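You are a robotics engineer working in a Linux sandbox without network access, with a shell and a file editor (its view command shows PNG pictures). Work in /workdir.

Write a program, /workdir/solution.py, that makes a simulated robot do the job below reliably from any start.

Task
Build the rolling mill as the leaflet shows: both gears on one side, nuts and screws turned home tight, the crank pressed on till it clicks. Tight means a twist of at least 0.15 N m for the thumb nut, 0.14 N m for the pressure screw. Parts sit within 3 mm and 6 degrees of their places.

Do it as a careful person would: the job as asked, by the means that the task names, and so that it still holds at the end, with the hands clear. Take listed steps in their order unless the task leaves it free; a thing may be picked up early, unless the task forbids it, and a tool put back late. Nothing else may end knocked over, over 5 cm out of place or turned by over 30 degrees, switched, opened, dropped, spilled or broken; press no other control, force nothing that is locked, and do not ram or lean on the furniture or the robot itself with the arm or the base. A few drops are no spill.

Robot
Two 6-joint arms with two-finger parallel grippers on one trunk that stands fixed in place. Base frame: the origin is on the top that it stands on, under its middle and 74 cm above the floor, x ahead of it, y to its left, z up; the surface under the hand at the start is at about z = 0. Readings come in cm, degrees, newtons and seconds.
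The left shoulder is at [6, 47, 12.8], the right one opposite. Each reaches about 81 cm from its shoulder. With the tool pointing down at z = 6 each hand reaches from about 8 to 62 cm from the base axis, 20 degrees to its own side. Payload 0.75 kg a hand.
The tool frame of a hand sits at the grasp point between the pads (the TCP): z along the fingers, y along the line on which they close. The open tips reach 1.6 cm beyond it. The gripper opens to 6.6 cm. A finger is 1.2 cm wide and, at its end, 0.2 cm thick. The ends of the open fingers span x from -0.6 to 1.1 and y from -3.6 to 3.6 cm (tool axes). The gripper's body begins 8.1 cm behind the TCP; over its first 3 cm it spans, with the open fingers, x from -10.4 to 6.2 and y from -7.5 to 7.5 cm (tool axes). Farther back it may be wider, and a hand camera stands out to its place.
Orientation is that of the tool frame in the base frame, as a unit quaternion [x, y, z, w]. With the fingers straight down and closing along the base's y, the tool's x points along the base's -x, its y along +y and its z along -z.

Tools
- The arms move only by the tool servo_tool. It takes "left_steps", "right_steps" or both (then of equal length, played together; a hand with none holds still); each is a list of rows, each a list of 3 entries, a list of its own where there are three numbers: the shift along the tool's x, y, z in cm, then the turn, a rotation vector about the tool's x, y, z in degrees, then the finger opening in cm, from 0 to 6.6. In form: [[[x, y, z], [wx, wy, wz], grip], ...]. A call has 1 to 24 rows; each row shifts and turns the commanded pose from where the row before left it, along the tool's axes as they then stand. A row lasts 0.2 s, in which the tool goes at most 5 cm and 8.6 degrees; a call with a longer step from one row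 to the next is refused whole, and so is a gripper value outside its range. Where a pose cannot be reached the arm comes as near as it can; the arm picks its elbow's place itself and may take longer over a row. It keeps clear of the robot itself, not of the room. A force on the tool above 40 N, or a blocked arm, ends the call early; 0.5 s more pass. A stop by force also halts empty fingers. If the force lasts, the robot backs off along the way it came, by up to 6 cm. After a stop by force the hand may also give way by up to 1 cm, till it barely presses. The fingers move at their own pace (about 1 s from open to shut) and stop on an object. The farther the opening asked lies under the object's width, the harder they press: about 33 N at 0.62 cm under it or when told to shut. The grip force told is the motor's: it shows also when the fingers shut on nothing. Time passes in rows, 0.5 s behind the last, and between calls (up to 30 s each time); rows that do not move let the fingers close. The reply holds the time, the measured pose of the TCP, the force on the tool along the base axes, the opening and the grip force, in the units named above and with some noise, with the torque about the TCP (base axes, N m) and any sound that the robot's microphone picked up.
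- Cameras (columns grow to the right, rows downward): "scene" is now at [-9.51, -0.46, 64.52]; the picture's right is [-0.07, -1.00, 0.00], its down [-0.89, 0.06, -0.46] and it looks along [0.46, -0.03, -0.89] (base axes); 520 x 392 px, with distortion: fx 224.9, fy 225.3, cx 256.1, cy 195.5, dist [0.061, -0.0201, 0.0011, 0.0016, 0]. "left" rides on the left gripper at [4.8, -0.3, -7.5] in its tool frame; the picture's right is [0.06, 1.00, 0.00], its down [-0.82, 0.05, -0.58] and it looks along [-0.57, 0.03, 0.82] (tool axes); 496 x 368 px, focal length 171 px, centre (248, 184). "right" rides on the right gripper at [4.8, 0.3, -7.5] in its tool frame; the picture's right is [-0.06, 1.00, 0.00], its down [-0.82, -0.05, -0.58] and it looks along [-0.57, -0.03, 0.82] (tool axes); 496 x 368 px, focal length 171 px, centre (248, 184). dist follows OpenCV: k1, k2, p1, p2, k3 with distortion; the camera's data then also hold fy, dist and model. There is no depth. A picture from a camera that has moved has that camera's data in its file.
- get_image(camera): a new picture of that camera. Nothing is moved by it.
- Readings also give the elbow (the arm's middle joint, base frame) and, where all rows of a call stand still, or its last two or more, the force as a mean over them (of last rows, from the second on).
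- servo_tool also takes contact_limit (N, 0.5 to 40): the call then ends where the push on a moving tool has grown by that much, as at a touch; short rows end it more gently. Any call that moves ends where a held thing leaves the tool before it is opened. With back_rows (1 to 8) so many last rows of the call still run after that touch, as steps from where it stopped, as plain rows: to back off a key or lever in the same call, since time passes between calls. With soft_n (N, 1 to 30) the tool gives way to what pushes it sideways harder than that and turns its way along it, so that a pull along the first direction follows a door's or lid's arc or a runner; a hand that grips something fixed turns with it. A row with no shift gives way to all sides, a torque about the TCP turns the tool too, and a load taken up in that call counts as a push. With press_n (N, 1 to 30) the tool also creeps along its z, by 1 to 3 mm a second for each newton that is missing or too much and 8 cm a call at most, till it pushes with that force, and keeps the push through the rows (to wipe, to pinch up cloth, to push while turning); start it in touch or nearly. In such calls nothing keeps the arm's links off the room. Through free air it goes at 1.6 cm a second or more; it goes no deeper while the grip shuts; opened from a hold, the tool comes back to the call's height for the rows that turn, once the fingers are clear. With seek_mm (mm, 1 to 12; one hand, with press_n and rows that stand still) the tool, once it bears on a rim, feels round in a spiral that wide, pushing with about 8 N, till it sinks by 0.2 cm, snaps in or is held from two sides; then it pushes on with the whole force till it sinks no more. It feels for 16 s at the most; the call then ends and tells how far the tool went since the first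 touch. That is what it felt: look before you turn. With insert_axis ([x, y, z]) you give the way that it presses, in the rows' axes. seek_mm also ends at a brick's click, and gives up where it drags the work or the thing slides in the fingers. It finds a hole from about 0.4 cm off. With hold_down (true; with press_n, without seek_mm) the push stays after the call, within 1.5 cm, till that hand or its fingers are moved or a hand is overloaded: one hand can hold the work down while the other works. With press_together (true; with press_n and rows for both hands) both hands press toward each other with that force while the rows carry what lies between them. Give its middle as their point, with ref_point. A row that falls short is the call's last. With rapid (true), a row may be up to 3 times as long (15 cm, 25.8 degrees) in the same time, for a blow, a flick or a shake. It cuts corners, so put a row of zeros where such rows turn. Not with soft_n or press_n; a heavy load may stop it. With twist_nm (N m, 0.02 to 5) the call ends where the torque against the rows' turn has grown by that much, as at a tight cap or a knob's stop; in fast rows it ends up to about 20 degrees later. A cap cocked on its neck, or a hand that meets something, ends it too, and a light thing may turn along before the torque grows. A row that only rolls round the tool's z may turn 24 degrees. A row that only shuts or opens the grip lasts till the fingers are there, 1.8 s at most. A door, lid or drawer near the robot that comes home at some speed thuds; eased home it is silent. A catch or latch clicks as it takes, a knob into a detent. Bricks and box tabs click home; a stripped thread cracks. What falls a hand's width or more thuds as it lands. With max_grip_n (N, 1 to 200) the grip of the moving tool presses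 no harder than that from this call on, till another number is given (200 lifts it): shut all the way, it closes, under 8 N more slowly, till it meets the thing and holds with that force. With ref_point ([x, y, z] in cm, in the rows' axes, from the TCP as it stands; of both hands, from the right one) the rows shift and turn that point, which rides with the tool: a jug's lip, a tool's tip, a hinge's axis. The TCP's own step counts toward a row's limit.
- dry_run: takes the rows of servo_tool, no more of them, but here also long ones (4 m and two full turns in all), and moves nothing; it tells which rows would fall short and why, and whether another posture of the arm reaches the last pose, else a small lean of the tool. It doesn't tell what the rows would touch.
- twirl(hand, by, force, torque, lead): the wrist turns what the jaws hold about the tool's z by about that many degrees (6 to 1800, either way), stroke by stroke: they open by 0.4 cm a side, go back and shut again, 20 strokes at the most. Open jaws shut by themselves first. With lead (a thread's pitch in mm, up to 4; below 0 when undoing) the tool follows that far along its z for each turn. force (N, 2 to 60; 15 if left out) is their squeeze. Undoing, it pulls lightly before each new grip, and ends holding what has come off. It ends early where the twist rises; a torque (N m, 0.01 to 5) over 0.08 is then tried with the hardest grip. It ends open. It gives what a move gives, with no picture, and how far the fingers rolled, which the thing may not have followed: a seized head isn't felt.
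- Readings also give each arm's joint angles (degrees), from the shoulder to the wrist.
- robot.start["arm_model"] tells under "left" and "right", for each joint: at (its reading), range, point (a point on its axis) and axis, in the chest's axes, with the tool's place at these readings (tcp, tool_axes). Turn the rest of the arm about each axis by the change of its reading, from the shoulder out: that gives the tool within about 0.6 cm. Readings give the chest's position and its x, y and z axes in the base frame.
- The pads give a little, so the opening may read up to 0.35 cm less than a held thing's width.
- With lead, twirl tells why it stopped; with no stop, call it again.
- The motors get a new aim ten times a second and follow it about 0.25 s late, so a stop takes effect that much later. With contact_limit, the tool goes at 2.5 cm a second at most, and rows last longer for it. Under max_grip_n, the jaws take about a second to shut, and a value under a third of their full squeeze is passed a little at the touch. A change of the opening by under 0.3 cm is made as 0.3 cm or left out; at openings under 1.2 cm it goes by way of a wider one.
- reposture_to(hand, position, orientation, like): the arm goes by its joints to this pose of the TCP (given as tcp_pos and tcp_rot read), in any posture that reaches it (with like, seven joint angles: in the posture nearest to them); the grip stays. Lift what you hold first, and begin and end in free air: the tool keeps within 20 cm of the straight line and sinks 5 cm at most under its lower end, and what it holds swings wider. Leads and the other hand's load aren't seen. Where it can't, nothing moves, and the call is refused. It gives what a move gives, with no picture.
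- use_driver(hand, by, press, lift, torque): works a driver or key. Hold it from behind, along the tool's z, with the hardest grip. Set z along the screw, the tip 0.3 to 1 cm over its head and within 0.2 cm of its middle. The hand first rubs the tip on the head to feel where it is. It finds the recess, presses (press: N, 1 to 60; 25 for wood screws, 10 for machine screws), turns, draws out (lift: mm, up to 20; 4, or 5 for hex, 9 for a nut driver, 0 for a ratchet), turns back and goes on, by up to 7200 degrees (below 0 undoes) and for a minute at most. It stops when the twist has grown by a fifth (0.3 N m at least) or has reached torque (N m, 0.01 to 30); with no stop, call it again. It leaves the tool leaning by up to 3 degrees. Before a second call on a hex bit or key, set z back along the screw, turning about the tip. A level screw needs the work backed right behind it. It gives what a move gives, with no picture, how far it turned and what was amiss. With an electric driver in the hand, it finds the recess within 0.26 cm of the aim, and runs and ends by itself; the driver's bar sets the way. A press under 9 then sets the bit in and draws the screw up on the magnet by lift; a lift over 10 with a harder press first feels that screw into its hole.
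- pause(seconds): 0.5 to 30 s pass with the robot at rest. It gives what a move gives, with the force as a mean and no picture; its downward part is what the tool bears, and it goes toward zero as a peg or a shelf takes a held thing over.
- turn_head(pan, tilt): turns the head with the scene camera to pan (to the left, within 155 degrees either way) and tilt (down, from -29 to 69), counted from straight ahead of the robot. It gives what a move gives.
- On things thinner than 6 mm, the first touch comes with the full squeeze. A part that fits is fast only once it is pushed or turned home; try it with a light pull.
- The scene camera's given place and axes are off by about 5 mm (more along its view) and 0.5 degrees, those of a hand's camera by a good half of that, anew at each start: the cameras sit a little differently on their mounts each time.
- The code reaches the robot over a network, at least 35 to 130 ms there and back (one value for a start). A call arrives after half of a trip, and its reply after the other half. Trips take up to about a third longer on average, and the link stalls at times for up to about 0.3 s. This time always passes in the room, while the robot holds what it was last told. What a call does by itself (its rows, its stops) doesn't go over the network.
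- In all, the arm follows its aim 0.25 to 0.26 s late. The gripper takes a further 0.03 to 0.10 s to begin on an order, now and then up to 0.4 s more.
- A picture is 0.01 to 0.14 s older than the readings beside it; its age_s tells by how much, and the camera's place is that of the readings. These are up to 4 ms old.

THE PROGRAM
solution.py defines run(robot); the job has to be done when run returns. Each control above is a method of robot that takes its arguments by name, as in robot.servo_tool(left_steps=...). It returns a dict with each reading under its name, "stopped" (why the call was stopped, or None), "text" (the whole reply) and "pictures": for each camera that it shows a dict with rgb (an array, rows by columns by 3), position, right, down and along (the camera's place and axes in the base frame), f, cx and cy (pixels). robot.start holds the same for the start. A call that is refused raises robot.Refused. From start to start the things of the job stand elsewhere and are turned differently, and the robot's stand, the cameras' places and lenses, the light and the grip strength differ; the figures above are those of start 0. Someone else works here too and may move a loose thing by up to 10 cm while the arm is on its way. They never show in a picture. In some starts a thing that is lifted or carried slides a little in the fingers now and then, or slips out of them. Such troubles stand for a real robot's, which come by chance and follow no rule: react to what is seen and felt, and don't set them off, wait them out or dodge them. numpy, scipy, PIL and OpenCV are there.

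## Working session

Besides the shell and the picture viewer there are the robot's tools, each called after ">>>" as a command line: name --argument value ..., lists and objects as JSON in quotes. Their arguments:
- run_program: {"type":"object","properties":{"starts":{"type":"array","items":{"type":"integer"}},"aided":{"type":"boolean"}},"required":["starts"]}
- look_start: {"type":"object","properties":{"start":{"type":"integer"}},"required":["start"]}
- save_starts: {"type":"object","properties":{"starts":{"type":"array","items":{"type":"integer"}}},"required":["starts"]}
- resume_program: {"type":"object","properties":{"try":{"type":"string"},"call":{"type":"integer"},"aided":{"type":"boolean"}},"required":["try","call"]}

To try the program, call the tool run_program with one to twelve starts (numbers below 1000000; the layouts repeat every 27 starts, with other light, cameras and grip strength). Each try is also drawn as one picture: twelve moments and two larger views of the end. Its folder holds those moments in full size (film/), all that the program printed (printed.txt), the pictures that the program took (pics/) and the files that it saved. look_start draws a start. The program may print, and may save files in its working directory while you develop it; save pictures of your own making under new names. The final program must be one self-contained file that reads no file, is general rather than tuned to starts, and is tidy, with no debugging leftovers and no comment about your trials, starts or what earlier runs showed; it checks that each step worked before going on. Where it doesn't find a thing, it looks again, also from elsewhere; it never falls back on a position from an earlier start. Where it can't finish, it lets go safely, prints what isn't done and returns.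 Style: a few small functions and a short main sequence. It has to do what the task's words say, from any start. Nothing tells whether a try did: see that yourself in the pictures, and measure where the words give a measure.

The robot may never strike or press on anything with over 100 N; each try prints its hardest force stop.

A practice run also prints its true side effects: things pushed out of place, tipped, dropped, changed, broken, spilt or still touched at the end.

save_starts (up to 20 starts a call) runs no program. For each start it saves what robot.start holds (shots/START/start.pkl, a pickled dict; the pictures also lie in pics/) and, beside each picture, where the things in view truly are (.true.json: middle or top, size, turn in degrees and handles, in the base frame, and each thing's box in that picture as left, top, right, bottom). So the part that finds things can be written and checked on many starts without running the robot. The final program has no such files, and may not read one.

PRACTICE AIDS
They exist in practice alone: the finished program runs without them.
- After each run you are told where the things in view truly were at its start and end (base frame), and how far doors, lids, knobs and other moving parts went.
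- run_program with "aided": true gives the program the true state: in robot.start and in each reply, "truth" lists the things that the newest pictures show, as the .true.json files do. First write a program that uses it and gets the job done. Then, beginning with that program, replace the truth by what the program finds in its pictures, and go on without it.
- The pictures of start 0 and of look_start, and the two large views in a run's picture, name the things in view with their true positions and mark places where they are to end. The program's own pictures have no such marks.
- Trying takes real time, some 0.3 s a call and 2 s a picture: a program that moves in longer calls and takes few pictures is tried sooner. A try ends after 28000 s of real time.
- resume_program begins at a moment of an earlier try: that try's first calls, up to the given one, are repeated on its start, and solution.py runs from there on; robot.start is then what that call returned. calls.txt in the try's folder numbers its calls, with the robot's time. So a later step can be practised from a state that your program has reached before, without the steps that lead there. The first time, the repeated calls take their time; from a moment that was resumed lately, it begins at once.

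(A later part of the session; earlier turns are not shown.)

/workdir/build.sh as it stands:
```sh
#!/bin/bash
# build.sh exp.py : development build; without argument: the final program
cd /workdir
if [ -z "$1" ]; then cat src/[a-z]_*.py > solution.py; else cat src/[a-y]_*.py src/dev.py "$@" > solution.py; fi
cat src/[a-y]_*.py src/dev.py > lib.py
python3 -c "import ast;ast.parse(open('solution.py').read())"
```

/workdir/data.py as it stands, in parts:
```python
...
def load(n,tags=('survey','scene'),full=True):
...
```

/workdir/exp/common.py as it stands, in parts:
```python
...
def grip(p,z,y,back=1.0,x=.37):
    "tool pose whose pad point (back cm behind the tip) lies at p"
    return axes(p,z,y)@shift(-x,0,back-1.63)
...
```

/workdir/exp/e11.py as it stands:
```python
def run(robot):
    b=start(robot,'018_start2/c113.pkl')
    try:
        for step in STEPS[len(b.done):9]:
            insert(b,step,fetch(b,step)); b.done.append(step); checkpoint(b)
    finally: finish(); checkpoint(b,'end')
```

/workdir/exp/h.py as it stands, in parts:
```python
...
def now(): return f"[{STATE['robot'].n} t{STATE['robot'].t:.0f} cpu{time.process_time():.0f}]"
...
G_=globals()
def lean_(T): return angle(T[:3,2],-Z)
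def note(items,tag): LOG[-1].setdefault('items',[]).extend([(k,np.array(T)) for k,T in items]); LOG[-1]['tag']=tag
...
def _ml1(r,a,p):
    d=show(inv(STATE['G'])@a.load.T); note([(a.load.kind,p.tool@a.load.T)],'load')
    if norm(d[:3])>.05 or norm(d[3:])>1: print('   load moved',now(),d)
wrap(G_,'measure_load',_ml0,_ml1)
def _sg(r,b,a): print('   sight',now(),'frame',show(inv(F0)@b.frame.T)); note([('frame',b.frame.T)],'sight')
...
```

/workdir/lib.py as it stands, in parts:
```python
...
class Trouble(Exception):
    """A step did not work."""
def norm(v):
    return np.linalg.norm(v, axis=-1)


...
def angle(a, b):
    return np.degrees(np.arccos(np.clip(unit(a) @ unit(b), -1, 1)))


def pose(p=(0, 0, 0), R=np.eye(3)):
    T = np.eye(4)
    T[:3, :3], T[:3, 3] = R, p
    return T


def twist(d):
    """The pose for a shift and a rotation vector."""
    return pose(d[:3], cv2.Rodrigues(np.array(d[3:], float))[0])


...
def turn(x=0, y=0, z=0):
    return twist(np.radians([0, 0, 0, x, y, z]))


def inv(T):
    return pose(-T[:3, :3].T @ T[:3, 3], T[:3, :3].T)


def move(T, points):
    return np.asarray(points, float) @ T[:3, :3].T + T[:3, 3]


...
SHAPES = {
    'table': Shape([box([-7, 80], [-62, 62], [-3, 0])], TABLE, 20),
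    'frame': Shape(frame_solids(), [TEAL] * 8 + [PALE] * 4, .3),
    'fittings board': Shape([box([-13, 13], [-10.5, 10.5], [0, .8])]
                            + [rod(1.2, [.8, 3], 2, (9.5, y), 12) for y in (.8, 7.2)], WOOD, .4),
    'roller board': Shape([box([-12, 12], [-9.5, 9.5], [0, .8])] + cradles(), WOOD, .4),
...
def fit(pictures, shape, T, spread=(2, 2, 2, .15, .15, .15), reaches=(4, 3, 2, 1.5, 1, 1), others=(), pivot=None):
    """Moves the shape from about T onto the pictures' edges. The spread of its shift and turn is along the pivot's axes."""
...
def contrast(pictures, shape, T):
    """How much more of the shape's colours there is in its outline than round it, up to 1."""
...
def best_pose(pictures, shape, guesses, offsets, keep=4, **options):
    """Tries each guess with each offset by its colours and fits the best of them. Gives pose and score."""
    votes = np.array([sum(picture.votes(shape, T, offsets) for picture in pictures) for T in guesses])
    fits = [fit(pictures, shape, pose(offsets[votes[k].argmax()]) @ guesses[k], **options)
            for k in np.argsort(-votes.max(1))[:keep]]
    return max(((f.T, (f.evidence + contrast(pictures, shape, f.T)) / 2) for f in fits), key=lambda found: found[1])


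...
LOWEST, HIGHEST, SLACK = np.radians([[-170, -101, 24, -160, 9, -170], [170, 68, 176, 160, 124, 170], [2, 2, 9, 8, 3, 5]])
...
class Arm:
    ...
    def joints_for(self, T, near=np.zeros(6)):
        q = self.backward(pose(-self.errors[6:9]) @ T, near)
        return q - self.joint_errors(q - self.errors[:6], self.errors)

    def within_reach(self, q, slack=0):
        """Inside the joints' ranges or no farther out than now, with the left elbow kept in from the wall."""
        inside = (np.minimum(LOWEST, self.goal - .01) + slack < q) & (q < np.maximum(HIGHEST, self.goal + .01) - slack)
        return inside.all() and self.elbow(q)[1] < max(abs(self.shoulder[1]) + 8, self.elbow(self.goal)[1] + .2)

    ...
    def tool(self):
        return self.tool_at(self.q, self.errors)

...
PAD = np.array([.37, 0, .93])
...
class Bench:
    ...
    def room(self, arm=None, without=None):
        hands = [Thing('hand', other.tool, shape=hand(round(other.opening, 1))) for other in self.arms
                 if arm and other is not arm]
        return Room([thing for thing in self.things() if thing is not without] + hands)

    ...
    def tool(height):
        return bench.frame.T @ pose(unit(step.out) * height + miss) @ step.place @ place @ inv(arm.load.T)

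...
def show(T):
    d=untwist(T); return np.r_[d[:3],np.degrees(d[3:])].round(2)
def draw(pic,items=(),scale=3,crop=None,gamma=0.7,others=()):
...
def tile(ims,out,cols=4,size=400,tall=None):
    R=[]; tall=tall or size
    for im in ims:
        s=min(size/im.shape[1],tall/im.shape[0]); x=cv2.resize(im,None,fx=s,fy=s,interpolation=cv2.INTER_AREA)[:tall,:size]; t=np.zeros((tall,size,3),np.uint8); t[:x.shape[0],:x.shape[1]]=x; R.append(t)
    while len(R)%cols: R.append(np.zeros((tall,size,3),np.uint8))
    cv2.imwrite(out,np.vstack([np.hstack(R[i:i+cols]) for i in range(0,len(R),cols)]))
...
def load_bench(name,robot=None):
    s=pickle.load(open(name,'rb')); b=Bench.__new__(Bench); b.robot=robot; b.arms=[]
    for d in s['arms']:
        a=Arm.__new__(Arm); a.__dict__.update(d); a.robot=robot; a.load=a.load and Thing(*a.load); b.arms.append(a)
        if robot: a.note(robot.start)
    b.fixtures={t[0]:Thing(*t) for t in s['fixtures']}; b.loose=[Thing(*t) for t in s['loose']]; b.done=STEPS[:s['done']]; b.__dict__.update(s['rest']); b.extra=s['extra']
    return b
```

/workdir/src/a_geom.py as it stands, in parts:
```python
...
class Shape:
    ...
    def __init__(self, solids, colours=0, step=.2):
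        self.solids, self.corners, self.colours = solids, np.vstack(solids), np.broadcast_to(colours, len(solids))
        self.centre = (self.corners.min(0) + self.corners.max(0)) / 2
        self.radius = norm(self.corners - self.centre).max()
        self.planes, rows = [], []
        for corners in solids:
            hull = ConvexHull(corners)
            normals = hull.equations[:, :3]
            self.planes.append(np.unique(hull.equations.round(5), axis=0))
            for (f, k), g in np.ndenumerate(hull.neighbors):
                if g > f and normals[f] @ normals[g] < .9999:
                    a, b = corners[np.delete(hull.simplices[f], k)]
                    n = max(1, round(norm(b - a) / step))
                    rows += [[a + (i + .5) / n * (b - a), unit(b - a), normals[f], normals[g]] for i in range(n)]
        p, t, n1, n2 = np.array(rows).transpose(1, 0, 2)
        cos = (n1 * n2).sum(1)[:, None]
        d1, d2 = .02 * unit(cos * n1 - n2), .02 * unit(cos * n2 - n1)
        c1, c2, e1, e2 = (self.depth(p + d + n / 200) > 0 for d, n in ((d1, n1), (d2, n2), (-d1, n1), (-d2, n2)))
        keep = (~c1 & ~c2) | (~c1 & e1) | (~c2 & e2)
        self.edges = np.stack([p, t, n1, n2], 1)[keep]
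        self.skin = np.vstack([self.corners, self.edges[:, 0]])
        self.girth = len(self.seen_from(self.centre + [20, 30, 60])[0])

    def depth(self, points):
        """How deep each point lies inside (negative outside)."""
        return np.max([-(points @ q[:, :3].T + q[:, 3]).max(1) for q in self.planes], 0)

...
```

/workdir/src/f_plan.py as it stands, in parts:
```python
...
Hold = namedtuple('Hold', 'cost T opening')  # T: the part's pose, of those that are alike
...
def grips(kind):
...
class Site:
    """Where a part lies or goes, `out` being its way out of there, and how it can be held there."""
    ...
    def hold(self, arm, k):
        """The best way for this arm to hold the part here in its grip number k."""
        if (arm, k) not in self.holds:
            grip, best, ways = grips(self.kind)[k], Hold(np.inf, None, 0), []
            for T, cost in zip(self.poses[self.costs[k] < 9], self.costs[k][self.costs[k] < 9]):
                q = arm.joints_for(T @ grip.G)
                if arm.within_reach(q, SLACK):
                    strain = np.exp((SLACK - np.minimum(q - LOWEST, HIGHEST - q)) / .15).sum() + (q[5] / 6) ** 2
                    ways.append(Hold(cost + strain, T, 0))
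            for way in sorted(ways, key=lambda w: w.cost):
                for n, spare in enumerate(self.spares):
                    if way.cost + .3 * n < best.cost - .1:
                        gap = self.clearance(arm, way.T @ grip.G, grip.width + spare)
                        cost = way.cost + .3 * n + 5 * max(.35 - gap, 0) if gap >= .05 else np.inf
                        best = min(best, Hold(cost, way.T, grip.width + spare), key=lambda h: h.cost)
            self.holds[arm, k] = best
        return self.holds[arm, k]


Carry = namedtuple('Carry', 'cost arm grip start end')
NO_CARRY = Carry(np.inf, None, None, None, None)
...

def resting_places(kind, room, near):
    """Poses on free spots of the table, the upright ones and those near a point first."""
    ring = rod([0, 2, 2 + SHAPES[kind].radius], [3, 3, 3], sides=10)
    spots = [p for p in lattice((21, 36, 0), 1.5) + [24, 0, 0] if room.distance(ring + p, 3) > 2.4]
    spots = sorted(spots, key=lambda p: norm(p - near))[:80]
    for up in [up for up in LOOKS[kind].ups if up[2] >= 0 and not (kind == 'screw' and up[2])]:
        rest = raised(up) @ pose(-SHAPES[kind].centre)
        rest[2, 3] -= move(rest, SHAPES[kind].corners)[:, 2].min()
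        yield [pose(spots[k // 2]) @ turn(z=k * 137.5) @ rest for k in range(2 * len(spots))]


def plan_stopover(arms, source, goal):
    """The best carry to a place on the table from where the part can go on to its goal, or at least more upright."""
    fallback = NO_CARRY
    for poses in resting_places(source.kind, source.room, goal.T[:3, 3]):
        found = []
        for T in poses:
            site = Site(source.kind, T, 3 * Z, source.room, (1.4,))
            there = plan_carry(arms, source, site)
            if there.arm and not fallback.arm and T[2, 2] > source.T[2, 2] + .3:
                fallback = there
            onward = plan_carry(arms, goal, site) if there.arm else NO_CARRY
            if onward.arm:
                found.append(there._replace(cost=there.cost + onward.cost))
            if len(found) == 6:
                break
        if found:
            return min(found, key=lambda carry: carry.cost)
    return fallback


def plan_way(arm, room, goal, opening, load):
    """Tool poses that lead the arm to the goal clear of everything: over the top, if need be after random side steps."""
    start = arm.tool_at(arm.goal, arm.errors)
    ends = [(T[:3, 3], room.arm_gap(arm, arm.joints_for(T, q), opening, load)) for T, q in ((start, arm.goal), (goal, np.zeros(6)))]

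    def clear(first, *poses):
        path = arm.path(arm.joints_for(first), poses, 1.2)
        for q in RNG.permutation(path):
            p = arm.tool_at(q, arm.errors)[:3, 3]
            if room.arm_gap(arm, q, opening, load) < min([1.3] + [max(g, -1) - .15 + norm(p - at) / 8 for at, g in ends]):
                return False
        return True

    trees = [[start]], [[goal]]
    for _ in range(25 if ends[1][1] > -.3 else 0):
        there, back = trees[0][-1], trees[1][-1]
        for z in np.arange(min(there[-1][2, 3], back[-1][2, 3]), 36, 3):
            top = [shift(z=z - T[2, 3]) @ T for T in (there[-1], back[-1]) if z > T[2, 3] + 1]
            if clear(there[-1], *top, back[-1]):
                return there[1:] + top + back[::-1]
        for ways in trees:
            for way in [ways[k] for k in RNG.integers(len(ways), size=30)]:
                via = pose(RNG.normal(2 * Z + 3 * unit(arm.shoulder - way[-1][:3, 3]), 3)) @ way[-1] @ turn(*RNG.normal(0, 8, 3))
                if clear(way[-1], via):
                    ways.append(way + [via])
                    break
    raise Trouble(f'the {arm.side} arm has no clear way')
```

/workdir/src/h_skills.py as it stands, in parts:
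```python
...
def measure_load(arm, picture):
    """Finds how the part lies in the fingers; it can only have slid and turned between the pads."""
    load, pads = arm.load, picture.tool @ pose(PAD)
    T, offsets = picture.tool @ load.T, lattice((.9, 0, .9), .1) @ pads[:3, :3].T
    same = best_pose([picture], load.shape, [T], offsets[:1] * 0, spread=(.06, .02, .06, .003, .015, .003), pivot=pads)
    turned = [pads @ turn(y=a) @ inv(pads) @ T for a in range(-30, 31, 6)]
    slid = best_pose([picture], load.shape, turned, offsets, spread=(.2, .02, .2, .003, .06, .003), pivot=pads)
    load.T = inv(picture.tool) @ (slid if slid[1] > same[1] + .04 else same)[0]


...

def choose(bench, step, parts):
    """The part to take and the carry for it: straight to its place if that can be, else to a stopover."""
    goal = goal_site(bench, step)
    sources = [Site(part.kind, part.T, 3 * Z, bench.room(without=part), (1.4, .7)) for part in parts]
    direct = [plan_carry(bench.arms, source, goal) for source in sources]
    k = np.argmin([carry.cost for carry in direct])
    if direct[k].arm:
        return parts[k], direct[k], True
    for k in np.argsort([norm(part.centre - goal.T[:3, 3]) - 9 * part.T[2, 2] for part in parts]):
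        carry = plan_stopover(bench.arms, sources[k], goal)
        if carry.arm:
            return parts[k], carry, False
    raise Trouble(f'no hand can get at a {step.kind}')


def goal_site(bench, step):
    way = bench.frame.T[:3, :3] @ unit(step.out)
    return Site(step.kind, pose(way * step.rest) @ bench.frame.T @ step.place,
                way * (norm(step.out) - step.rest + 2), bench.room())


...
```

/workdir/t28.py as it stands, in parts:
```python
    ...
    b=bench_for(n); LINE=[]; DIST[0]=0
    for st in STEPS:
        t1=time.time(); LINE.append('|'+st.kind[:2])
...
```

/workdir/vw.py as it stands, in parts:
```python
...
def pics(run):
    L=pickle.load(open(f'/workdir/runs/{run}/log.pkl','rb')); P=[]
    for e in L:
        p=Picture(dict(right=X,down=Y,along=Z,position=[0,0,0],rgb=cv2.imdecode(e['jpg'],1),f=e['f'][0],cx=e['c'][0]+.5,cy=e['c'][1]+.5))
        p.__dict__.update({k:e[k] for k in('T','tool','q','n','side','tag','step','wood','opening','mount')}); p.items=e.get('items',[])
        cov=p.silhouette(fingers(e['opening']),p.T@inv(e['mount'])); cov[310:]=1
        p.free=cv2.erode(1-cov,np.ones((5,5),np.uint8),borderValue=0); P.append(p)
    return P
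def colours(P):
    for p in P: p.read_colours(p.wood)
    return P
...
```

View /workdir/v/a.png

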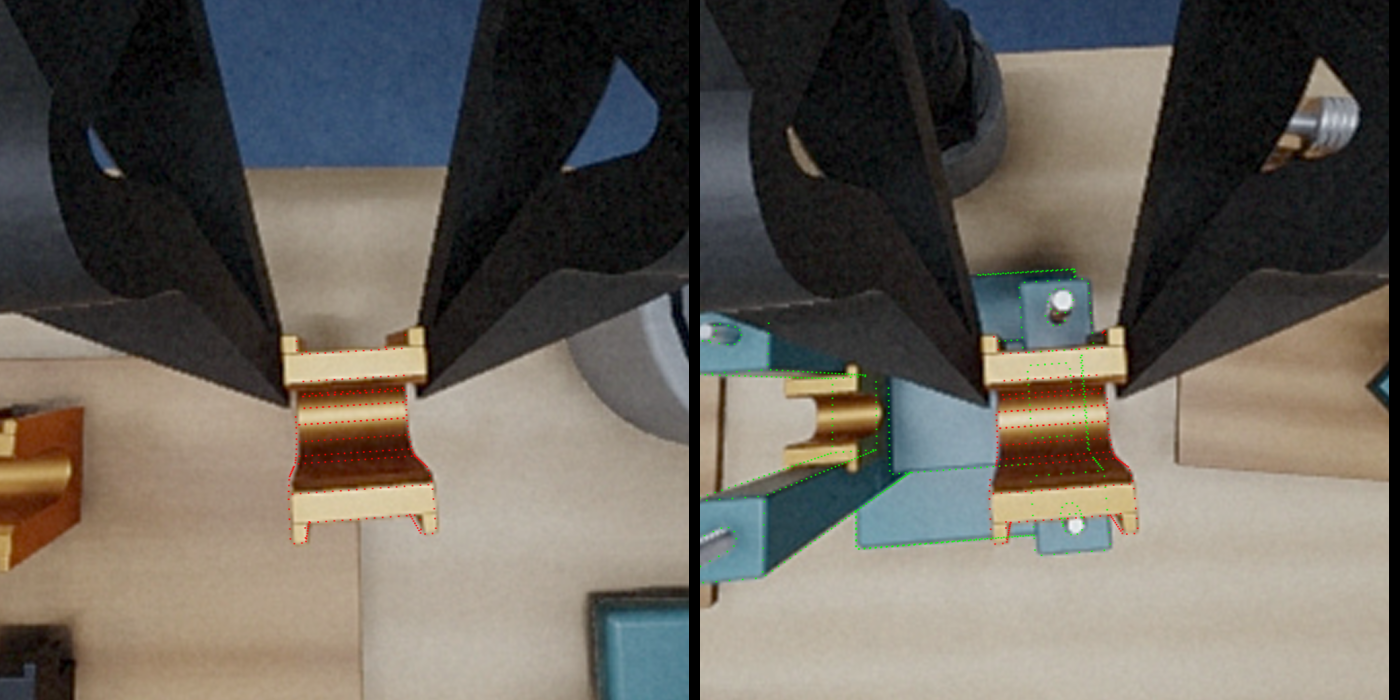

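```bash
cd /workdir; export OMP_NUM_THREADS=1 OPENBLAS_NUM_THREADS=1; python3 -c "
import json
print(json.load(open('shots/2/pics/000_scene.true.json'))[:1] if isinstance(json.load(open('shots/2/pics/000_scene.true.json')),list) else str(json.load(open('shots/2/pics/000_scene.true.json')))[:900])"; cat > t32.py <<'EOF'
from vw import *
b=load_bench('runs/019_start2/c183.pkl'); a=b.arms[1]
P=colours([p for p in pics('019_start2') if p.n>=137]); sh=SHAPES['bearing']
G0=inv(P[0].tool)@P[0].items[0][1]@inv(twist(np.r_[-0.08,-0.05,0.02,np.radians([-0.04,2.99,0.16])]))
for p in P[:3]:
    pads=p.tool@pose(PAD); T=p.tool@G0
    for ang in range(-6,10,2):
        T1=pads@turn(y=ang)@inv(pads)@T
        f=fit([p],sh,T1,(.2,.1,.2,.003,1e-5,.003),pivot=pads); print(p.n,ang,show(inv(pads)@f.T@inv(T)@pads),'match %.2f ev %.3f con %.3f'%(f.match,f.evidence,contrast([p],sh,f.T)))
EOF
python3 t32.py
```

```text
{'time_s': 0.0, 'things': [{'name': 'bronze bearing', 'centre': [2.9, -12.8, 2.5], 'size': [2.7, 3.8, 3.4], 'yaw': 92.0, 'tilt': 0, 'foot_top_z': [0.8, 4.2], 'box': [304, 262, 317, 280]}, {'name': 'bronze bearing', 'centre': [5.0, -23.0, 2.5], 'size': [2.7, 3.8, 3.4], 'yaw': -90.0, 'tilt': 0, 'foot_top_z': [0.8, 4.2], 'box': [339, 260, 355, 278]}, {'name': 'bronze bearing', 'centre': [5.7, -32.9, 2.5], 'size': [2.7, 3.8, 3.4], 'yaw': 96.0, 'tilt': 0, 'foot_top_z': [0.8, 4.2], 'box': [374, 263, 393, 280]}, {'name': 'bronze bearing', 'centre': [14.5, -13.7, 2.5], 'size': [2.7, 3.8, 3.4], 'yaw': -52.0, 'tilt': 0, 'foot_top_z': [0.8, 4.2], 'box': [305, 224, 321, 241]}, {'name': 'pressure block', 'centre': [11.8, -23.0, 1.9], 'size': [2.7, 3.8, 2.2], 'yaw': -90.0, 'tilt': 0, 'foot_top_z': [0.8, 3.0], 'box': [338, 238, 350, 252]}, {'name': 'pressure block', 'centre': [11.8, -29.8, 1.9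], 'size'
137 -6 [ 0.01 -0.08 -0.33  0.01 -6.   -0.06] match 0.38 ev 0.218 con 0.509
137 -4 [-0.03 -0.08 -0.24  0.   -4.   -0.03] match 0.21 ev 0.136 con 0.520
137 -2 [-0.07 -0.09 -0.06  0.   -2.   -0.05] match 0.33 ev 0.134 con 0.538
137 0 [-0.1  -0.09  0.1  -0.    0.   -0.05] match 0.40 ev 0.115 con 0.551
137 2 [-0.12 -0.09  0.14  0.    2.   -0.05] match 0.53 ev 0.276 con 0.550
137 4 [-0.12 -0.08  0.05  0.03  4.   -0.06] match 0.59 ev 0.301 con 0.538
137 6 [-0.09 -0.05 -0.16 -0.01  6.   -0.04] match 0.50 ev 0.245 con 0.516
137 8 [-0.14 -0.09  0.18  0.03  8.   -0.03] match 0.33 ev 0.132 con 0.537
144 -6 [-0.04 -0.09 -0.02  0.02 -6.   -0.01] match 0.45 ev 0.193 con 0.523
144 -4 [-0.02 -0.08 -0.24  0.01 -4.   -0.04] match 0.40 ev 0.222 con 0.512
144 -2 [-0.06 -0.08 -0.15  0.01 -2.   -0.04] match 0.26 ev 0.129 con 0.525
144 0 [-0.08 -0.08 -0.02  0.01  0.   -0.05] match 0.40 ev 0.151 con 0.537
144 2 [-0.11 -0.09  0.09  0.    2.   -0.03] match 0.38 ev 0.132 con 0.538
144 4 [-0.13 -0.09  0.16  0.01  4.   -0.04] match 0.42 ev 0.236 con 0.538
144 6 [-0.12 -0.09  0.1   0.04  6.   -0.05] match 0.53 ev 0.297 con 0.529
144 8 [-0.14 -0.07  0.11  0.02  8.   -0.02] match 0.37 ev 0.182 con 0.527
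154 -6 [-0.03 -0.09 -0.05  0.02 -6.   -0.04] match 0.49 ev 0.193 con 0.506
154 -4 [-0.02 -0.08 -0.24  0.02 -4.   -0.06] match 0.44 ev 0.226 con 0.499
154 -2 [-0.06 -0.08 -0.13  0.01 -2.   -0.05] match 0.28 ev 0.137 con 0.512
154 0 [-0.08 -0.08 -0.04  0.    0.   -0.05] match 0.42 ev 0.163 con 0.521
154 2 [-0.11 -0.09  0.09  0.    2.   -0.05] match 0.42 ev 0.131 con 0.523
154 4 [-0.12 -0.09  0.17  0.01  4.   -0.05] match 0.48 ev 0.232 con 0.522
154 6 [-0.13 -0.08  0.11  0.03  6.   -0.04] match 0.55 ev 0.306 con 0.516
154 8 [-0.14 -0.08  0.09  0.02  8.   -0.01] match 0.39 ev 0.219 con 0.511
```

```bash
cd /workdir; python3 - <<'EOF'
s=open('exp/h.py').read()
s=s.replace('''    if norm(d[:3])>.05 or norm(d[3:])>1: print('   load moved',now(),d)
''','''    T=p.tool@a.load.T; t=true_near(move(T,a.load.shape.centre),a.load.kind)
    print('   load',now(),'moved',d,'est',move(T,a.load.shape.centre),'tilt %.1f'%angle(T[:3,2],Z),*(['TRUE',t['centre'],t['tilt'],t['yaw']] if t else []))
''')
s=s.replace("def lean_(T)",'''NAMES={'bearing':'bronze bearing','block':'pressure block','bridge':'mill bridge','nut':'thumb nut','screw':'pressure screw','crank':'mill crank','frame':'mill frame'}
def true_near(c,kind):
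    L=STATE['robot'].truth or []; L=L['things'] if isinstance(L,dict) else L
    return min((t for t in L if t['name']==NAMES.get(kind,kind)),key=lambda t:norm(t['centre']-c),default=None)
def lean_(T)''')
open('exp/h.py','w').write(s)
EOF
./build.sh exp/h.py exp/e11.py
```

```text
(no output)
```

>>> resume_program --try "018_start2" --call 113 --aided true

```text
start 2: the program crashed; ended at 383 s after 100 calls; force stops 0; side effects: mill bearing0 is still touched; picture: runs/020_start2/film.png
truly, at the start (base frame, cm): bronze bearing middle [2.9, -12.8, 2.5], turned 92.0 degrees; bronze bearing middle [5.0, -23.0, 2.5], turned -90.0 degrees; bronze bearing middle [5.7, -32.9, 2.5], turned 96.0 degrees; bronze bearing middle [14.5, -13.7, 2.5], turned -52.0 degrees; pressure block middle [11.8, -23.0, 1.9], turned -90.0 degrees; pressure block middle [11.8, -29.8, 1.9], turned -90.0 degrees; drive roller middle [3.0, 25.7, 2.9], turned -84.0 degrees; top roller middle [9.6, 25.7, 2.9], turned -85.0 degrees; mill bridge middle [20.4, 31.4, 1.7], turned 37.0 degrees; thumb nut middle [24.8, -11.2, 0.7], turned 67.0 degrees; pressure screw middle [24.0, -15.8, 3.8], turned 90.0 degrees; thumb nut middle [17.9, -21.0, 1.5], turned 90.0 degrees; pressure screw middle [24.0, -22.2, 3.8], turned 90.0 degrees; mill crank middle [21.5, -29.2, 2.0], turned 0.0 degrees; mill frame middle [17.5, 2.0, 8.9], turned -90.0 degrees; rolling mill leaflet middle [45.5, -4.7, 13.3], turned -104.0 degrees
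truly, at the end (base frame, cm): bronze bearing middle [17.4, 6.5, 19.1], turned 92.0 degrees; bronze bearing middle [5.0, -23.0, 2.5], turned -90.0 degrees; bronze bearing middle [5.7, -32.9, 2.5], turned 96.0 degrees; bronze bearing middle [17.5, -2.4, 8.7], turned -90.0 degrees; pressure block middle [11.8, -23.0, 1.9], turned -90.0 degrees; pressure block middle [11.8, -29.8, 1.9], turned -90.0 degrees; drive roller middle [3.0, 25.7, 2.9], turned -84.0 degrees; top roller middle [9.6, 25.7, 2.9], turned -85.0 degrees; mill bridge middle [20.4, 31.4, 1.7], turned 37.0 degrees; pressure screw middle [24.0, -15.8, 3.8], turned 90.0 degrees; thumb nut middle [17.9, -21.0, 1.5], turned 90.0 degrees; pressure screw middle [24.0, -22.2, 3.8], turned 90.0 degrees; mill crank middle [21.5, -29.2, 2.0], turned 0.0 degrees; roller board middle [11.4, 24.7, 1.6], turned -98.0 degrees; mill frame middle [17.5, 2.0, 8.9], turned -90.0 degrees; rolling mill leaflet middle [45.5, -4.7, 13.3], turned -104.0 degrees
 frame [-0.03  0.1  -0.01  0.33 -0.12  0.05]
   aimed [149 t302 cpu8] [ 0.01 -0.02 -0.06]
   load [154 t306 cpu8] moved [-0.04 -0.02 -0.03 -0.02  0.8   0.13] est [17.4   6.32 18.88] tilt 1.6 TRUE [17.3, 6.3, 19.0] 5 91.0
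   sight [154 t306 cpu8] frame [-0.03  0.1  -0.02  0.28 -0.1  -0.03]
   aimed [157 t312 cpu8] [ 0.01 -0.03 -0.02]
   load [162 t316 cpu8] moved [-0.01 -0.01 -0.   -0.01  0.2   0.07] est [17.4   6.24 19.  ] tilt 1.4 TRUE [17.3, 6.2, 19.1] 6 91.0
   sight [162 t316 cpu8] frame [-0.01  0.11  0.01  0.48 -0.17  0.  ]
   aimed [169 t329 cpu8] [-0.05  0.03  0.1 ]
   load [174 t333 cpu9] moved [-0.01 -0.   -0.01  0.01  0.18  0.04] est [17.36  6.21 18.89] tilt 1.3 TRUE [17.3, 6.1, 19.0] 6 91.0
   sight [174 t333 cpu9] frame [ 0.    0.12 -0.05  0.41 -0.2  -0.01]
   aimed [177 t338 cpu9] [-0.01 -0.02 -0.1 ]
   load [182 t342 cpu9] moved [-0.    0.   -0.    0.01  0.    0.03] est [17.4   6.26 18.9 ] tilt 1.5 TRUE [17.3, 6.2, 19.1] 6 91.0
   sight [182 t342 cpu9] frame [ 0.    0.11 -0.05  0.32 -0.22 -0.04]
   aimed [189 t355 cpu9] [-0.02 -0.02 -0.03]
   load [194 t359 cpu9] moved [ 0.05  0.02 -0.06 -0.01 -1.09 -0.04] est [17.3   6.23 18.89] tilt 1.6 TRUE [17.2, 6.2, 19.0] 8 90.0
   sight [194 t359 cpu10] frame [-0.01  0.11 -0.01  0.41 -0.16 -0.  ]
   aimed [201 t372 cpu10] [-0.03  0.01 -0.03]
   load [206 t375 cpu10] moved [ 0.02  0.   -0.02 -0.   -0.39  0.02] est [17.77  6.27 18.9 ] tilt 1.3 TRUE [17.7, 6.2, 19.1] 7 90.0
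   sight [206 t375 cpu10] frame [-0.15  0.06 -0.49  0.55  0.35  0.43]
   aimed [208 t379 cpu10] [0.02 0.01 0.07]
   load [213 t383 cpu10] moved [-0.05  0.02  0.02  0.03  1.05 -0.05] est [17.48  6.54 18.89] tilt 2.2 TRUE [17.4, 6.5, 19.1] 3 92.0
   TROUBLE in sight [213 t383 cpu10] the frame is not where it was
== checkpoint end [213 t383 cpu10]
Traceback (most recent call last):
  File "solution.py", line 1314, in run
    insert(b,step,fetch(b,step)); b.done.append(step); checkpoint(b)
    ~~~~~~^^^^^^^^^^^^^^^^^^^^^^
  File "solution.py", line 1179, in insert
    sight(bench, arm)
    ~~~~~^^^^^^^^^^^^
  File "solution.py", line 1268, in g
    try: r=f(*a,**k)
           ~^^^^^^^^
  File "solution.py", line 1158, in sight
    raise Trouble('the frame is not where it was')
<run_path>.Trouble: the frame is not where it was
```

```bash
cd /workdir; head -8 runs/020_start2/printed.txt; cat v/t28a.txt
```

```text
  examined [126 t262 cpu6] right bearing [  2.85 -12.8    2.57] up [-0.  0.  1.] 0.5 3
  pick [126 t262 cpu6] right bearing lean 30>30 cost 1.7 to [17.42  6.42  7.47]
   load [138 t282 cpu7] moved [-0.14 -0.06  0.04 -0.05  2.91  0.22] est [  2.83 -12.85   6.11] tilt 2.4 TRUE [2.8, -12.9, 6.1] 0 94.0
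   picked [138 t282 cpu7] 2.65 vs plan [-0.14 -0.06 -0.07 -0.05  2.76  0.22]
   load [145 t294 cpu7] moved [-0.11 -0.04 -0.   -0.02  2.16  0.16] est [17.33  6.28 18.15] tilt 2.3 TRUE [17.2, 6.2, 18.2] 3 91.0
   sight [145 t294 cpu8] frame [-0.03  0.1  -0.01  0.33 -0.12  0.05]
   aimed [149 t302 cpu8] [ 0.01 -0.02 -0.06]
   load [154 t306 cpu8] moved [-0.04 -0.02 -0.03 -0.02  0.8   0.13] est [17.4   6.32 18.88] tilt 1.6 TRUE [17.3, 6.3, 19.0] 5 91.0
0 |be R1>0:0.1 |be R29>30:1.7 |dr L7>0:0.8 |be R2>0:0.2 |be R30>30:1.8 |to L3>0:0.2 |bl R1>0:0.4 |bl R29>30:2.8 |br L0>0:0.4 |nu R1>0:0.4 [12s] |nu R9>10:3.9 [30s] |sc R51>40:6.6 |sc R2>0:5.0 R40>50:3.5 [37s] |cr R11>10:1.9 623
1 |be R1>0:0.1 |be R30>30:1.7 |dr FAIL(the right arm has no clear way; fetch>examine>views>take_turn>park>travel>plan_way) |be R0>0:0.3 |be R30>30:1.8 |to FAIL(the right arm has no clear way; fetch>examine>views>take_turn>park>travel>plan_way) |bl R0>0:0.4 |bl R30>30:2.9 |br L10>10:0.5 |nu R0>0:0.4 |nu R9>10:0.8 |sc R28>50:2.9 |sc R3>0:5.0 R40>50:3.5 [27s] |cr R11>10:1.9 543
5 |be R1>0:0.2 |be R29>30:1.8 |dr FAIL(the right arm has no clear way; fetch>examine>views>take_turn>park>travel>plan_way) [8s] |be R24>0:1.9 |be L16>10:4.7v1 L0>0:0.1 [11s] |to L3>0:0.2 |bl R1>0:0.4 |bl FAIL(no hand can get at a block; fetch>choose) |br L0>0:0.3 |nu R4>0:0.5 |nu R9>10:1.1 |sc R8>10:0.4 |sc R29>60:4.8 |cr R11>10:1.9 501
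```

```bash
cd /workdir; export OMP_NUM_THREADS=1 OPENBLAS_NUM_THREADS=1; cat > t32.py <<'EOF'
from vw import *
P=colours([p for p in pics('019_start2') if p.n>=137]); sh=SHAPES['bearing']
G0=inv(P[0].tool)@P[0].items[0][1]@inv(twist(np.r_[-0.08,-0.05,0.02,np.radians([-0.04,2.99,0.16])]))
ims=[]
p=P[0]
for ang in (0,5):
    pads=p.tool@pose(PAD); T=p.tool@G0
    T1=pads@turn(y=ang)@inv(pads)@T
    f=fit([p],sh,T1,(.2,.1,.2,.003,1e-5,.003),pivot=pads); print(show(inv(pads)@f.T@inv(T)@pads), move(inv(f.T),p.T[:3,3]))
    ims.append(draw(p,[('bearing',f.T)],10,(205,88,285,188),1))
tile(ims,'v/a.png',2,800,1000)
EOF
python3 t32.py
```

```text
[-0.1  -0.09  0.1  -0.    0.   -0.05] [ 1.55  0.49 12.49]
[-0.11 -0.06 -0.05  0.02  5.   -0.05] [ 0.65  0.45 12.34]
```

View /workdir/v/a.png

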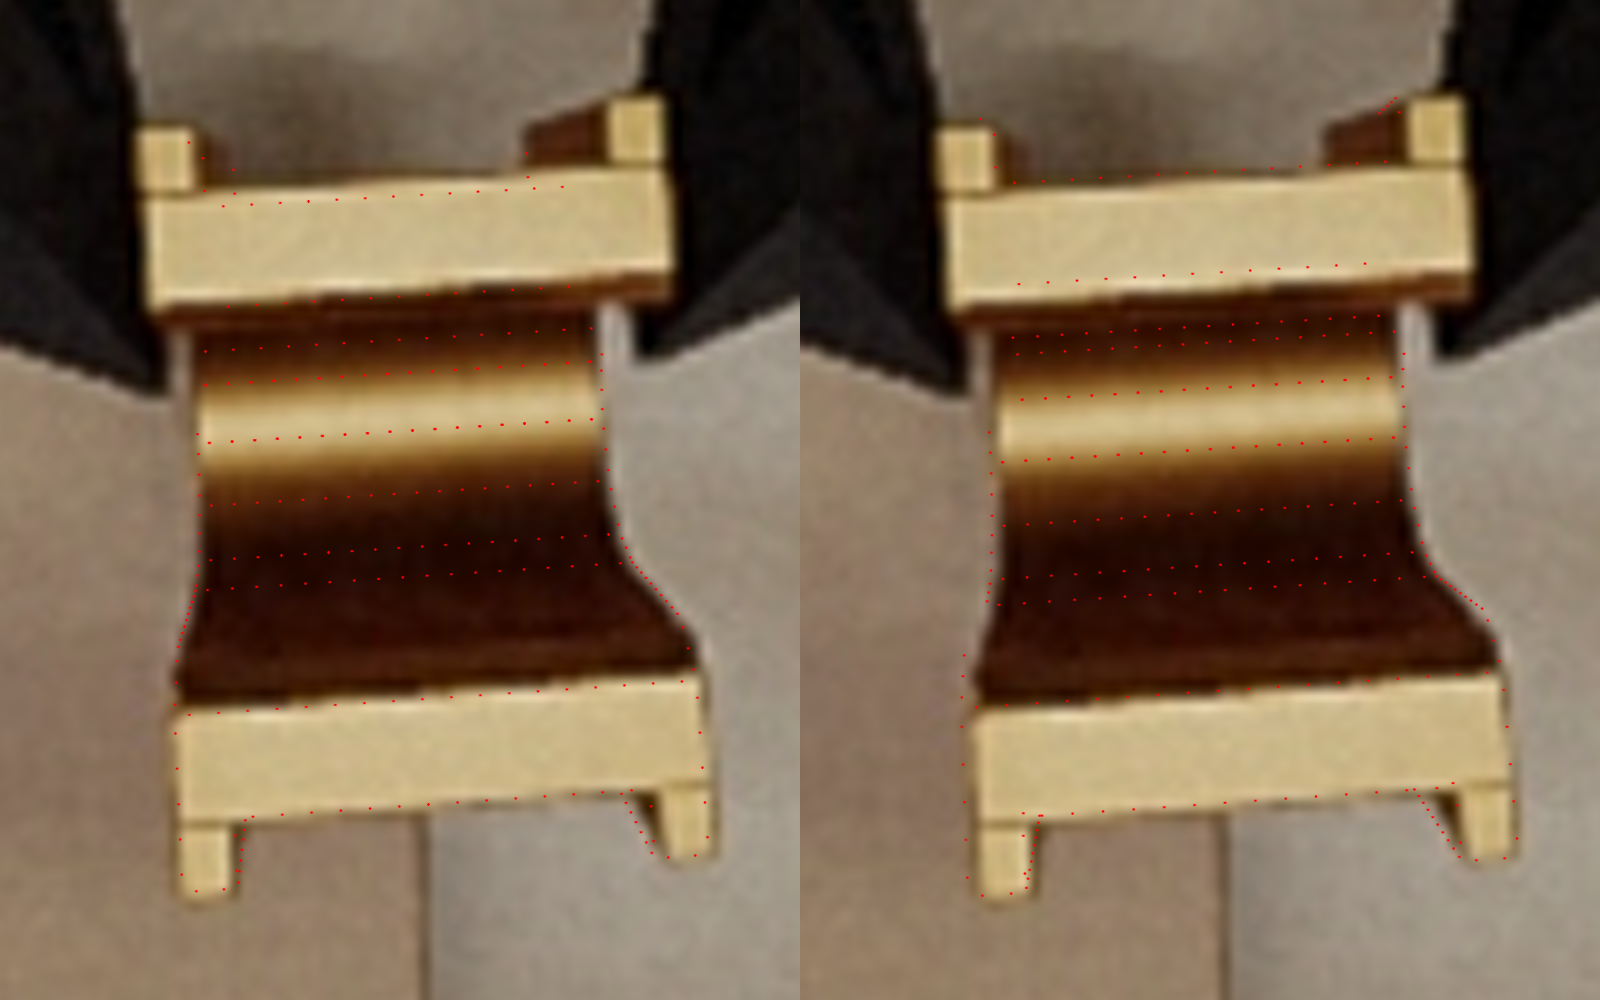

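```bash
cd /workdir; export OMP_NUM_THREADS=1 OPENBLAS_NUM_THREADS=1; python3 - <<'EOF'
s=open('src/a_geom.py').read()
s=s.replace("c1, c2, e1, e2 = (self.depth(p + d + n / 200) > 0 for d, n in ((d1, n1), (d2, n2), (-d1, n1), (-d2, n2)))",
"c1, c2, e1, e2 = (self.depth(p + d) > 0 for d in (d1 + n1 / 200, d2 + n2 / 200, n1 / 40 - d1, n2 / 40 - d2))")
open('src/a_geom.py','w').write(s)
EOF
./build.sh exp/h.py exp/e11.py; cat > t33.py <<'EOF'
from vw import *
P=colours([p for p in pics('019_start2') if p.n>=137]); sh=SHAPES['bearing']
G0=inv(P[0].tool)@P[0].items[0][1]@inv(twist(np.r_[-0.08,-0.05,0.02,np.radians([-0.04,2.99,0.16])]))
for p in P[:2]:
    pads=p.tool@pose(PAD); T=p.tool@G0
    for ang in range(-6,10,2):
        T1=pads@turn(y=ang)@inv(pads)@T
        f=fit([p],sh,T1,(.2,.1,.2,.003,1e-5,.003),pivot=pads); print(p.n,ang,show(inv(pads)@f.T@inv(T)@pads),'match %.2f ev %.3f con %.3f'%(f.match,f.evidence,contrast([p],sh,f.T)))
EOF
python3 t33.py; python3 t32.py
```

```text
137 -6 [-0.05 -0.09  0.11  0.02 -6.   -0.03] match 0.58 ev 0.154 con 0.536
137 -4 [-0.03 -0.08 -0.2   0.   -4.   -0.05] match 0.39 ev 0.210 con 0.523
137 -2 [-0.07 -0.09 -0.07  0.01 -2.   -0.05] match 0.55 ev 0.253 con 0.538
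137 0 [-0.09 -0.08 -0.01  0.    0.   -0.06] match 0.67 ev 0.262 con 0.544
137 2 [-0.11 -0.09  0.07  0.    2.   -0.04] match 0.79 ev 0.258 con 0.545
137 4 [-0.12 -0.08  0.09  0.02  4.   -0.04] match 0.74 ev 0.254 con 0.542
137 6 [-0.13 -0.08  0.13  0.04  6.   -0.06] match 0.73 ev 0.265 con 0.539
137 8 [-0.14 -0.09  0.18  0.02  8.   -0.02] match 0.62 ev 0.246 con 0.538
144 -6 [-0.04 -0.09  0.05  0.01 -6.    0.01] match 0.55 ev 0.182 con 0.525
144 -4 [-0.02 -0.08 -0.21  0.01 -4.   -0.03] match 0.45 ev 0.226 con 0.514
144 -2 [-0.06 -0.08 -0.08  0.01 -2.   -0.05] match 0.57 ev 0.262 con 0.530
144 0 [-0.09 -0.08 -0.02  0.01 -0.   -0.05] match 0.68 ev 0.265 con 0.537
144 2 [-0.11 -0.09  0.05  0.01  2.   -0.04] match 0.75 ev 0.258 con 0.537
144 4 [-0.12 -0.08  0.08  0.02  4.   -0.03] match 0.70 ev 0.255 con 0.532
144 6 [-0.13 -0.09  0.13  0.01  6.   -0.02] match 0.72 ev 0.270 con 0.533
144 8 [-0.14 -0.09  0.17 -0.    8.   -0.01] match 0.64 ev 0.263 con 0.533
[-0.09 -0.08 -0.01  0.    0.   -0.06] [ 1.51  0.48 12.39]
[-0.13 -0.08  0.11  0.03  5.   -0.04] [ 0.69  0.47 12.5 ]
```

```bash
cd /workdir; pkill -f t28.py; python3 - <<'EOF'
s=open('src/f_plan.py').read()
a=s.index("            for T, cost in zip(self.poses[self.costs[k] < 9]"); b=s.index("            for way in sorted(ways")
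s=s[:a]+'''            for T, cost in zip(self.poses[self.costs[k] < 9], self.costs[k][self.costs[k] < 9]):
                q = arm.joints_for(pose(self.out) @ T @ grip.G)
                if arm.within_reach(q, SLACK):
                    strain = 3 * np.exp((SLACK - np.minimum(q - LOWEST, HIGHEST - q)) / .12).sum() + (q[5] / 6) ** 2
                    ways.append(Hold(cost + strain, T, 0))
'''+s[b:]
a=s.index("Carry = namedtuple"); b=s.index("def resting_places")
s=s[:a]+'''Carry = namedtuple('Carry', 'cost arm grip start end', defaults=[None] * 4)


def plan_carry(arms, first, second, limit):
    """The best arm and grip that fit both sites, if any cost less than the limit."""
    best, ahead = Carry(limit), second.costs.min(1)
    bounds = first.costs.min(1) + ahead
    for k, arm in product(np.argsort(bounds), arms):
        if bounds[k] < best.cost and first.hold(arm, k).cost + ahead[k] < best.cost:
            cost = first.hold(arm, k).cost + second.hold(arm, k).cost
            if cost < best.cost:
                best = Carry(cost, arm, grips(first.kind)[k], first.hold(arm, k), second.hold(arm, k))
    return best


'''+s[b:]
a=s.index("def plan_stopover"); b=s.index("def plan_way")
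s=s[:a]+'''def plan_stopover(arms, source, goal, limit):
    """The best carry to a place on the table from where the part can go on to its goal, or at least lies more upright."""
    best, patience = Carry(limit), np.inf
    for T in resting_places(source.kind, source.room, goal.T[:3, 3]):
        site, patience = Site(source.kind, T, 3 * Z, source.room, (1.4,)), patience - 1
        onward = plan_carry(arms, goal, site, min(best.cost, 20))
        there = plan_carry(arms, source, site, best.cost - onward.cost)
        if there.arm and (onward.arm or T[2, 2] > source.T[2, 2] + .3):
            best = there._replace(cost=there.cost + onward.cost)
            patience = min(patience, 20) if onward.arm else patience
        if patience == 0:
            break
    return best


'''+s[b:]
s=s.replace("        yield [pose(spots[k // 2]) @ turn(z=k * 137.5) @ rest for k in range(2 * len(spots))]","        yield from (pose(spots[k // 2]) @ turn(z=k * 137.5) @ rest for k in range(2 * len(spots)))")
open('src/f_plan.py','w').write(s)
s=open('src/h_skills.py').read()
a=s.index("def choose("); b=s.index("def goal_site")
s=s[:a]+'''def choose(bench, step, parts):
    """The part to take, its carry and whether that goes straight to its place or to a stopover."""
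    goal = goal_site(bench, step)
    sources = [Site(part.kind, part.T, 3 * Z, bench.room(without=part), (1.4, .7)) for part in parts]
    direct = [plan_carry(bench.arms, source, goal, 50) for source in sources]
    best = np.argmin([carry.cost for carry in direct])
    for k in np.argsort([norm(part.centre - goal.T[:3, 3]) - 20 * part.T[2, 2] for part in parts]):
        carry = plan_stopover(bench.arms, sources[k], goal, direct[best].cost - 1.5) if direct[best].cost > 2.5 else Carry(0)
        if carry.arm:
            return parts[k], carry, False
        if direct[best].arm:
            return parts[best], direct[best], True
    raise Trouble(f'no hand can get at a {step.kind}')


'''+s[b:]
s=s.replace("same = best_pose([picture], load.shape, [T], offsets[:1] * 0, spread=(.06, .02, .06, .003, .015, .003), pivot=pads)",
"same = best_pose([picture], load.shape, [T], np.zeros((1, 3)), spread=(.1, .1, .05, 1e-4, 1e-4, 1e-4), pivot=pads)")
s=s.replace("spread=(.2, .02, .2, .003, .06, .003), pivot=pads)","spread=(.2, .1, .2, 1e-4, .06, 1e-4), pivot=pads)")
open('src/h_skills.py','w').write(s)
EOF
./build.sh exp/h.py exp/e11.py; export OMP_NUM_THREADS=1 OPENBLAS_NUM_THREADS=1; sed -i 's/^    for st in STEPS:$/    for st in STEPS[:int(sys.argv[2]) if len(sys.argv)>2 else 99]:/' t28.py; (python3 t28.py "[2]" & python3 t28.py "[1]"; wait)
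```

```text
2 |be R0>0:0.2 |be R19>20:1.4 L0>0:0.1 [9s] |dr L5>0:0.8 |be R1>0:0.3 |be R21>20:1.6 L0>0:0.1 |to L6>0:0.3 |bl R1>0:0.4 |bl R9>10:1.1 L0>0:0.4 [10s] |br L0>0:0.5 |nu R1>0:0.4 |nu R10>10:1.2 |sc R10>10:0.3 |sc R18>20:1.0 |cr R11>10:1.9 709
1 |be R1>0:0.3 |be R10>10:0.9 L10>10:0.5 [9s] |dr L2>0:0.6 |be R0>0:0.3 |be R0>0:0.9 L10>10:0.4 |to L1>0:0.2 |bl R0>0:0.5 |bl R1>0:1.2 L10>10:0.5 [14s] |br L10>10:0.5 |nu R0>0:0.5 |nu R19>20:1.4 [8s] |sc R28>50:2.9 |sc R3>0:4.9 R40>50:3.5 [31s] |cr R11>10:1.9 732
```

>>> resume_program --try "018_start2" --call 113 --aided true

```text
start 2: the program crashed; ended at 834 s after 347 calls; force stops 0; side effects: mill pad1 is still touched; picture: runs/021_start2/film.png
truly, at the start (base frame, cm): bronze bearing middle [2.9, -12.8, 2.5], turned 92.0 degrees; bronze bearing middle [5.0, -23.0, 2.5], turned -90.0 degrees; bronze bearing middle [5.7, -32.9, 2.5], turned 96.0 degrees; bronze bearing middle [14.5, -13.7, 2.5], turned -52.0 degrees; pressure block middle [11.8, -23.0, 1.9], turned -90.0 degrees; pressure block middle [11.8, -29.8, 1.9], turned -90.0 degrees; drive roller middle [3.0, 25.7, 2.9], turned -84.0 degrees; top roller middle [9.6, 25.7, 2.9], turned -85.0 degrees; mill bridge middle [20.4, 31.4, 1.7], turned 37.0 degrees; thumb nut middle [24.8, -11.2, 0.7], turned 67.0 degrees; pressure screw middle [24.0, -15.8, 3.8], turned 90.0 degrees; thumb nut middle [17.9, -21.0, 1.5], turned 90.0 degrees; pressure screw middle [24.0, -22.2, 3.8], turned 90.0 degrees; mill crank middle [21.5, -29.2, 2.0], turned 0.0 degrees; mill frame middle [17.5, 2.0, 8.9], turned -90.0 degrees; rolling mill leaflet middle [45.5, -4.7, 13.3], turned -104.0 degrees
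truly, at the end (base frame, cm): bronze bearing middle [17.5, -2.4, 12.2], turned 90.0 degrees; bronze bearing middle [17.5, 6.4, 12.2], turned 90.0 degrees; bronze bearing middle [17.5, -2.4, 8.7], turned -90.0 degrees; pressure block middle [17.5, -2.4, 14.0], turned -90.0 degrees; pressure block middle [17.4, 6.2, 16.7], turned -90.0 degrees; drive roller middle [17.5, 1.8, 8.6], turned -83.0 degrees; top roller middle [17.5, 2.7, 12.0], turned -83.0 degrees; mill bridge middle [20.4, 31.4, 1.7], turned 37.0 degrees; thumb nut middle [24.8, -11.2, 0.7], turned 67.0 degrees; pressure screw middle [24.0, -15.8, 3.8], turned 90.0 degrees; thumb nut middle [17.9, -21.0, 1.5], turned 90.0 degrees; pressure screw middle [24.0, -22.2, 3.8], turned 90.0 degrees; mill crank middle [21.5, -29.2, 2.0], turned 0.0 degrees; mill frame middle [17.5, 2.0, 8.9], turned -90.0 degrees; roller board middle [11.4, 24.7, 1.6], turned -98.0 degrees; fittings board middle [14.5, -23.0, 1.5], turned -90.0 degrees
to [17.42 -2.35 12.98]
   load [393 t707 cpu42] moved [-0.04 -0.08 -0.01 -0.   -0.    0.  ] est [ 11.84 -22.98   5.9 ] tilt 0.8 TRUE [11.8, -23.0, 5.9] 1 -90.0
   picked [393 t707 cpu42] 2.6 vs plan [ 0.   -0.08  0.04 -0.   -0.31  0.  ]
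   load [397 t713 cpu43] moved [ 0.   -0.01 -0.01 -0.   -0.    0.  ] est [17.38 -2.31 16.48] tilt 0.8 TRUE [17.4, -2.3, 16.6] 1 -90.0
   sight [397 t713 cpu43] frame [-0.08 -0.04 -0.01 -0.02 -0.09 -0.06]
   aimed [405 t728 cpu43] [0.   0.02 0.07]
   let go [408 t731 cpu43] [ 0.04 -4.4  12.97 -0.16 -0.05  0.03] [-0.1, 0.3, 1.7]
== checkpoint 7 [411 t734 cpu43]
  examined [419 t754 cpu49] right block [ 11.82 -29.86   1.94] up [0. 0. 1.] 0.59 3
  pick [419 t754 cpu52] right block lean 10>10 cost 1.1 to [31.5  1.5  0. ]
   load [429 t777 cpu53] moved [-0.11  0.07 -0.04 -0.   -0.    0.  ] est [ 11.78 -29.8    6.03] tilt 0.5 TRUE [11.9, -29.7, 6.0] 0 -90.0
   picked [429 t777 cpu53] 2.6 vs plan [-0.06  0.07 -0.07 -0.    0.1   0.  ]
   load [433 t784 cpu53] moved [-0.01  0.01 -0.03  0.    0.    0.  ] est [31.59  1.48  4.26] tilt 0.1 TRUE [31.7, 1.4, 4.4] 0 172.0
   let go [435 t787 cpu53] [ 13.91  -0.48   0.13   0.31   0.21 -97.33] [0.1, 0.4, 1.3]
  examined [446 t808 cpu56] left block [31.38  1.34  1.01] up [ 0. -0.  1.] 0.6 3
  pick [446 t808 cpu56] left block lean 0>0 cost 0.4 to [17.4   6.37 12.99]
   load [456 t825 cpu56] moved [ 0.16  0.06  0.09 -0.   -0.    0.  ] est [31.26  1.34  4.29] tilt 0.9 TRUE [31.3, 1.4, 4.6] 1 173.0
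   picked [456 t825 cpu56] 2.64 vs plan [ 0.26  0.06  0.1  -0.    0.02  0.  ]
   load [460 t834 cpu57] moved [-0.93  0.09  0.88 -0.   11.47 -0.  ] est [16.7   6.35 17.63] tilt 11.4 TRUE [17.4, 6.2, 16.7] 2 -90.0
   TROUBLE in sight [460 t834 cpu57] the frame is not where it was
== checkpoint end [460 t834 cpu57]
Traceback (most recent call last):
  File "solution.py", line 1308, in run
    insert(b,step,fetch(b,step)); b.done.append(step); checkpoint(b)
    ~~~~~~^^^^^^^^^^^^^^^^^^^^^^
  File "solution.py", line 1173, in insert
    sight(bench, arm)
    ~~~~~^^^^^^^^^^^^
  File "solution.py", line 1262, in g
    try: r=f(*a,**k)
           ~^^^^^^^^
  File "solution.py", line 1152, in sight
    raise Trouble('the frame is not where it was')
<run_path>.Trouble: the frame is not where it was
```

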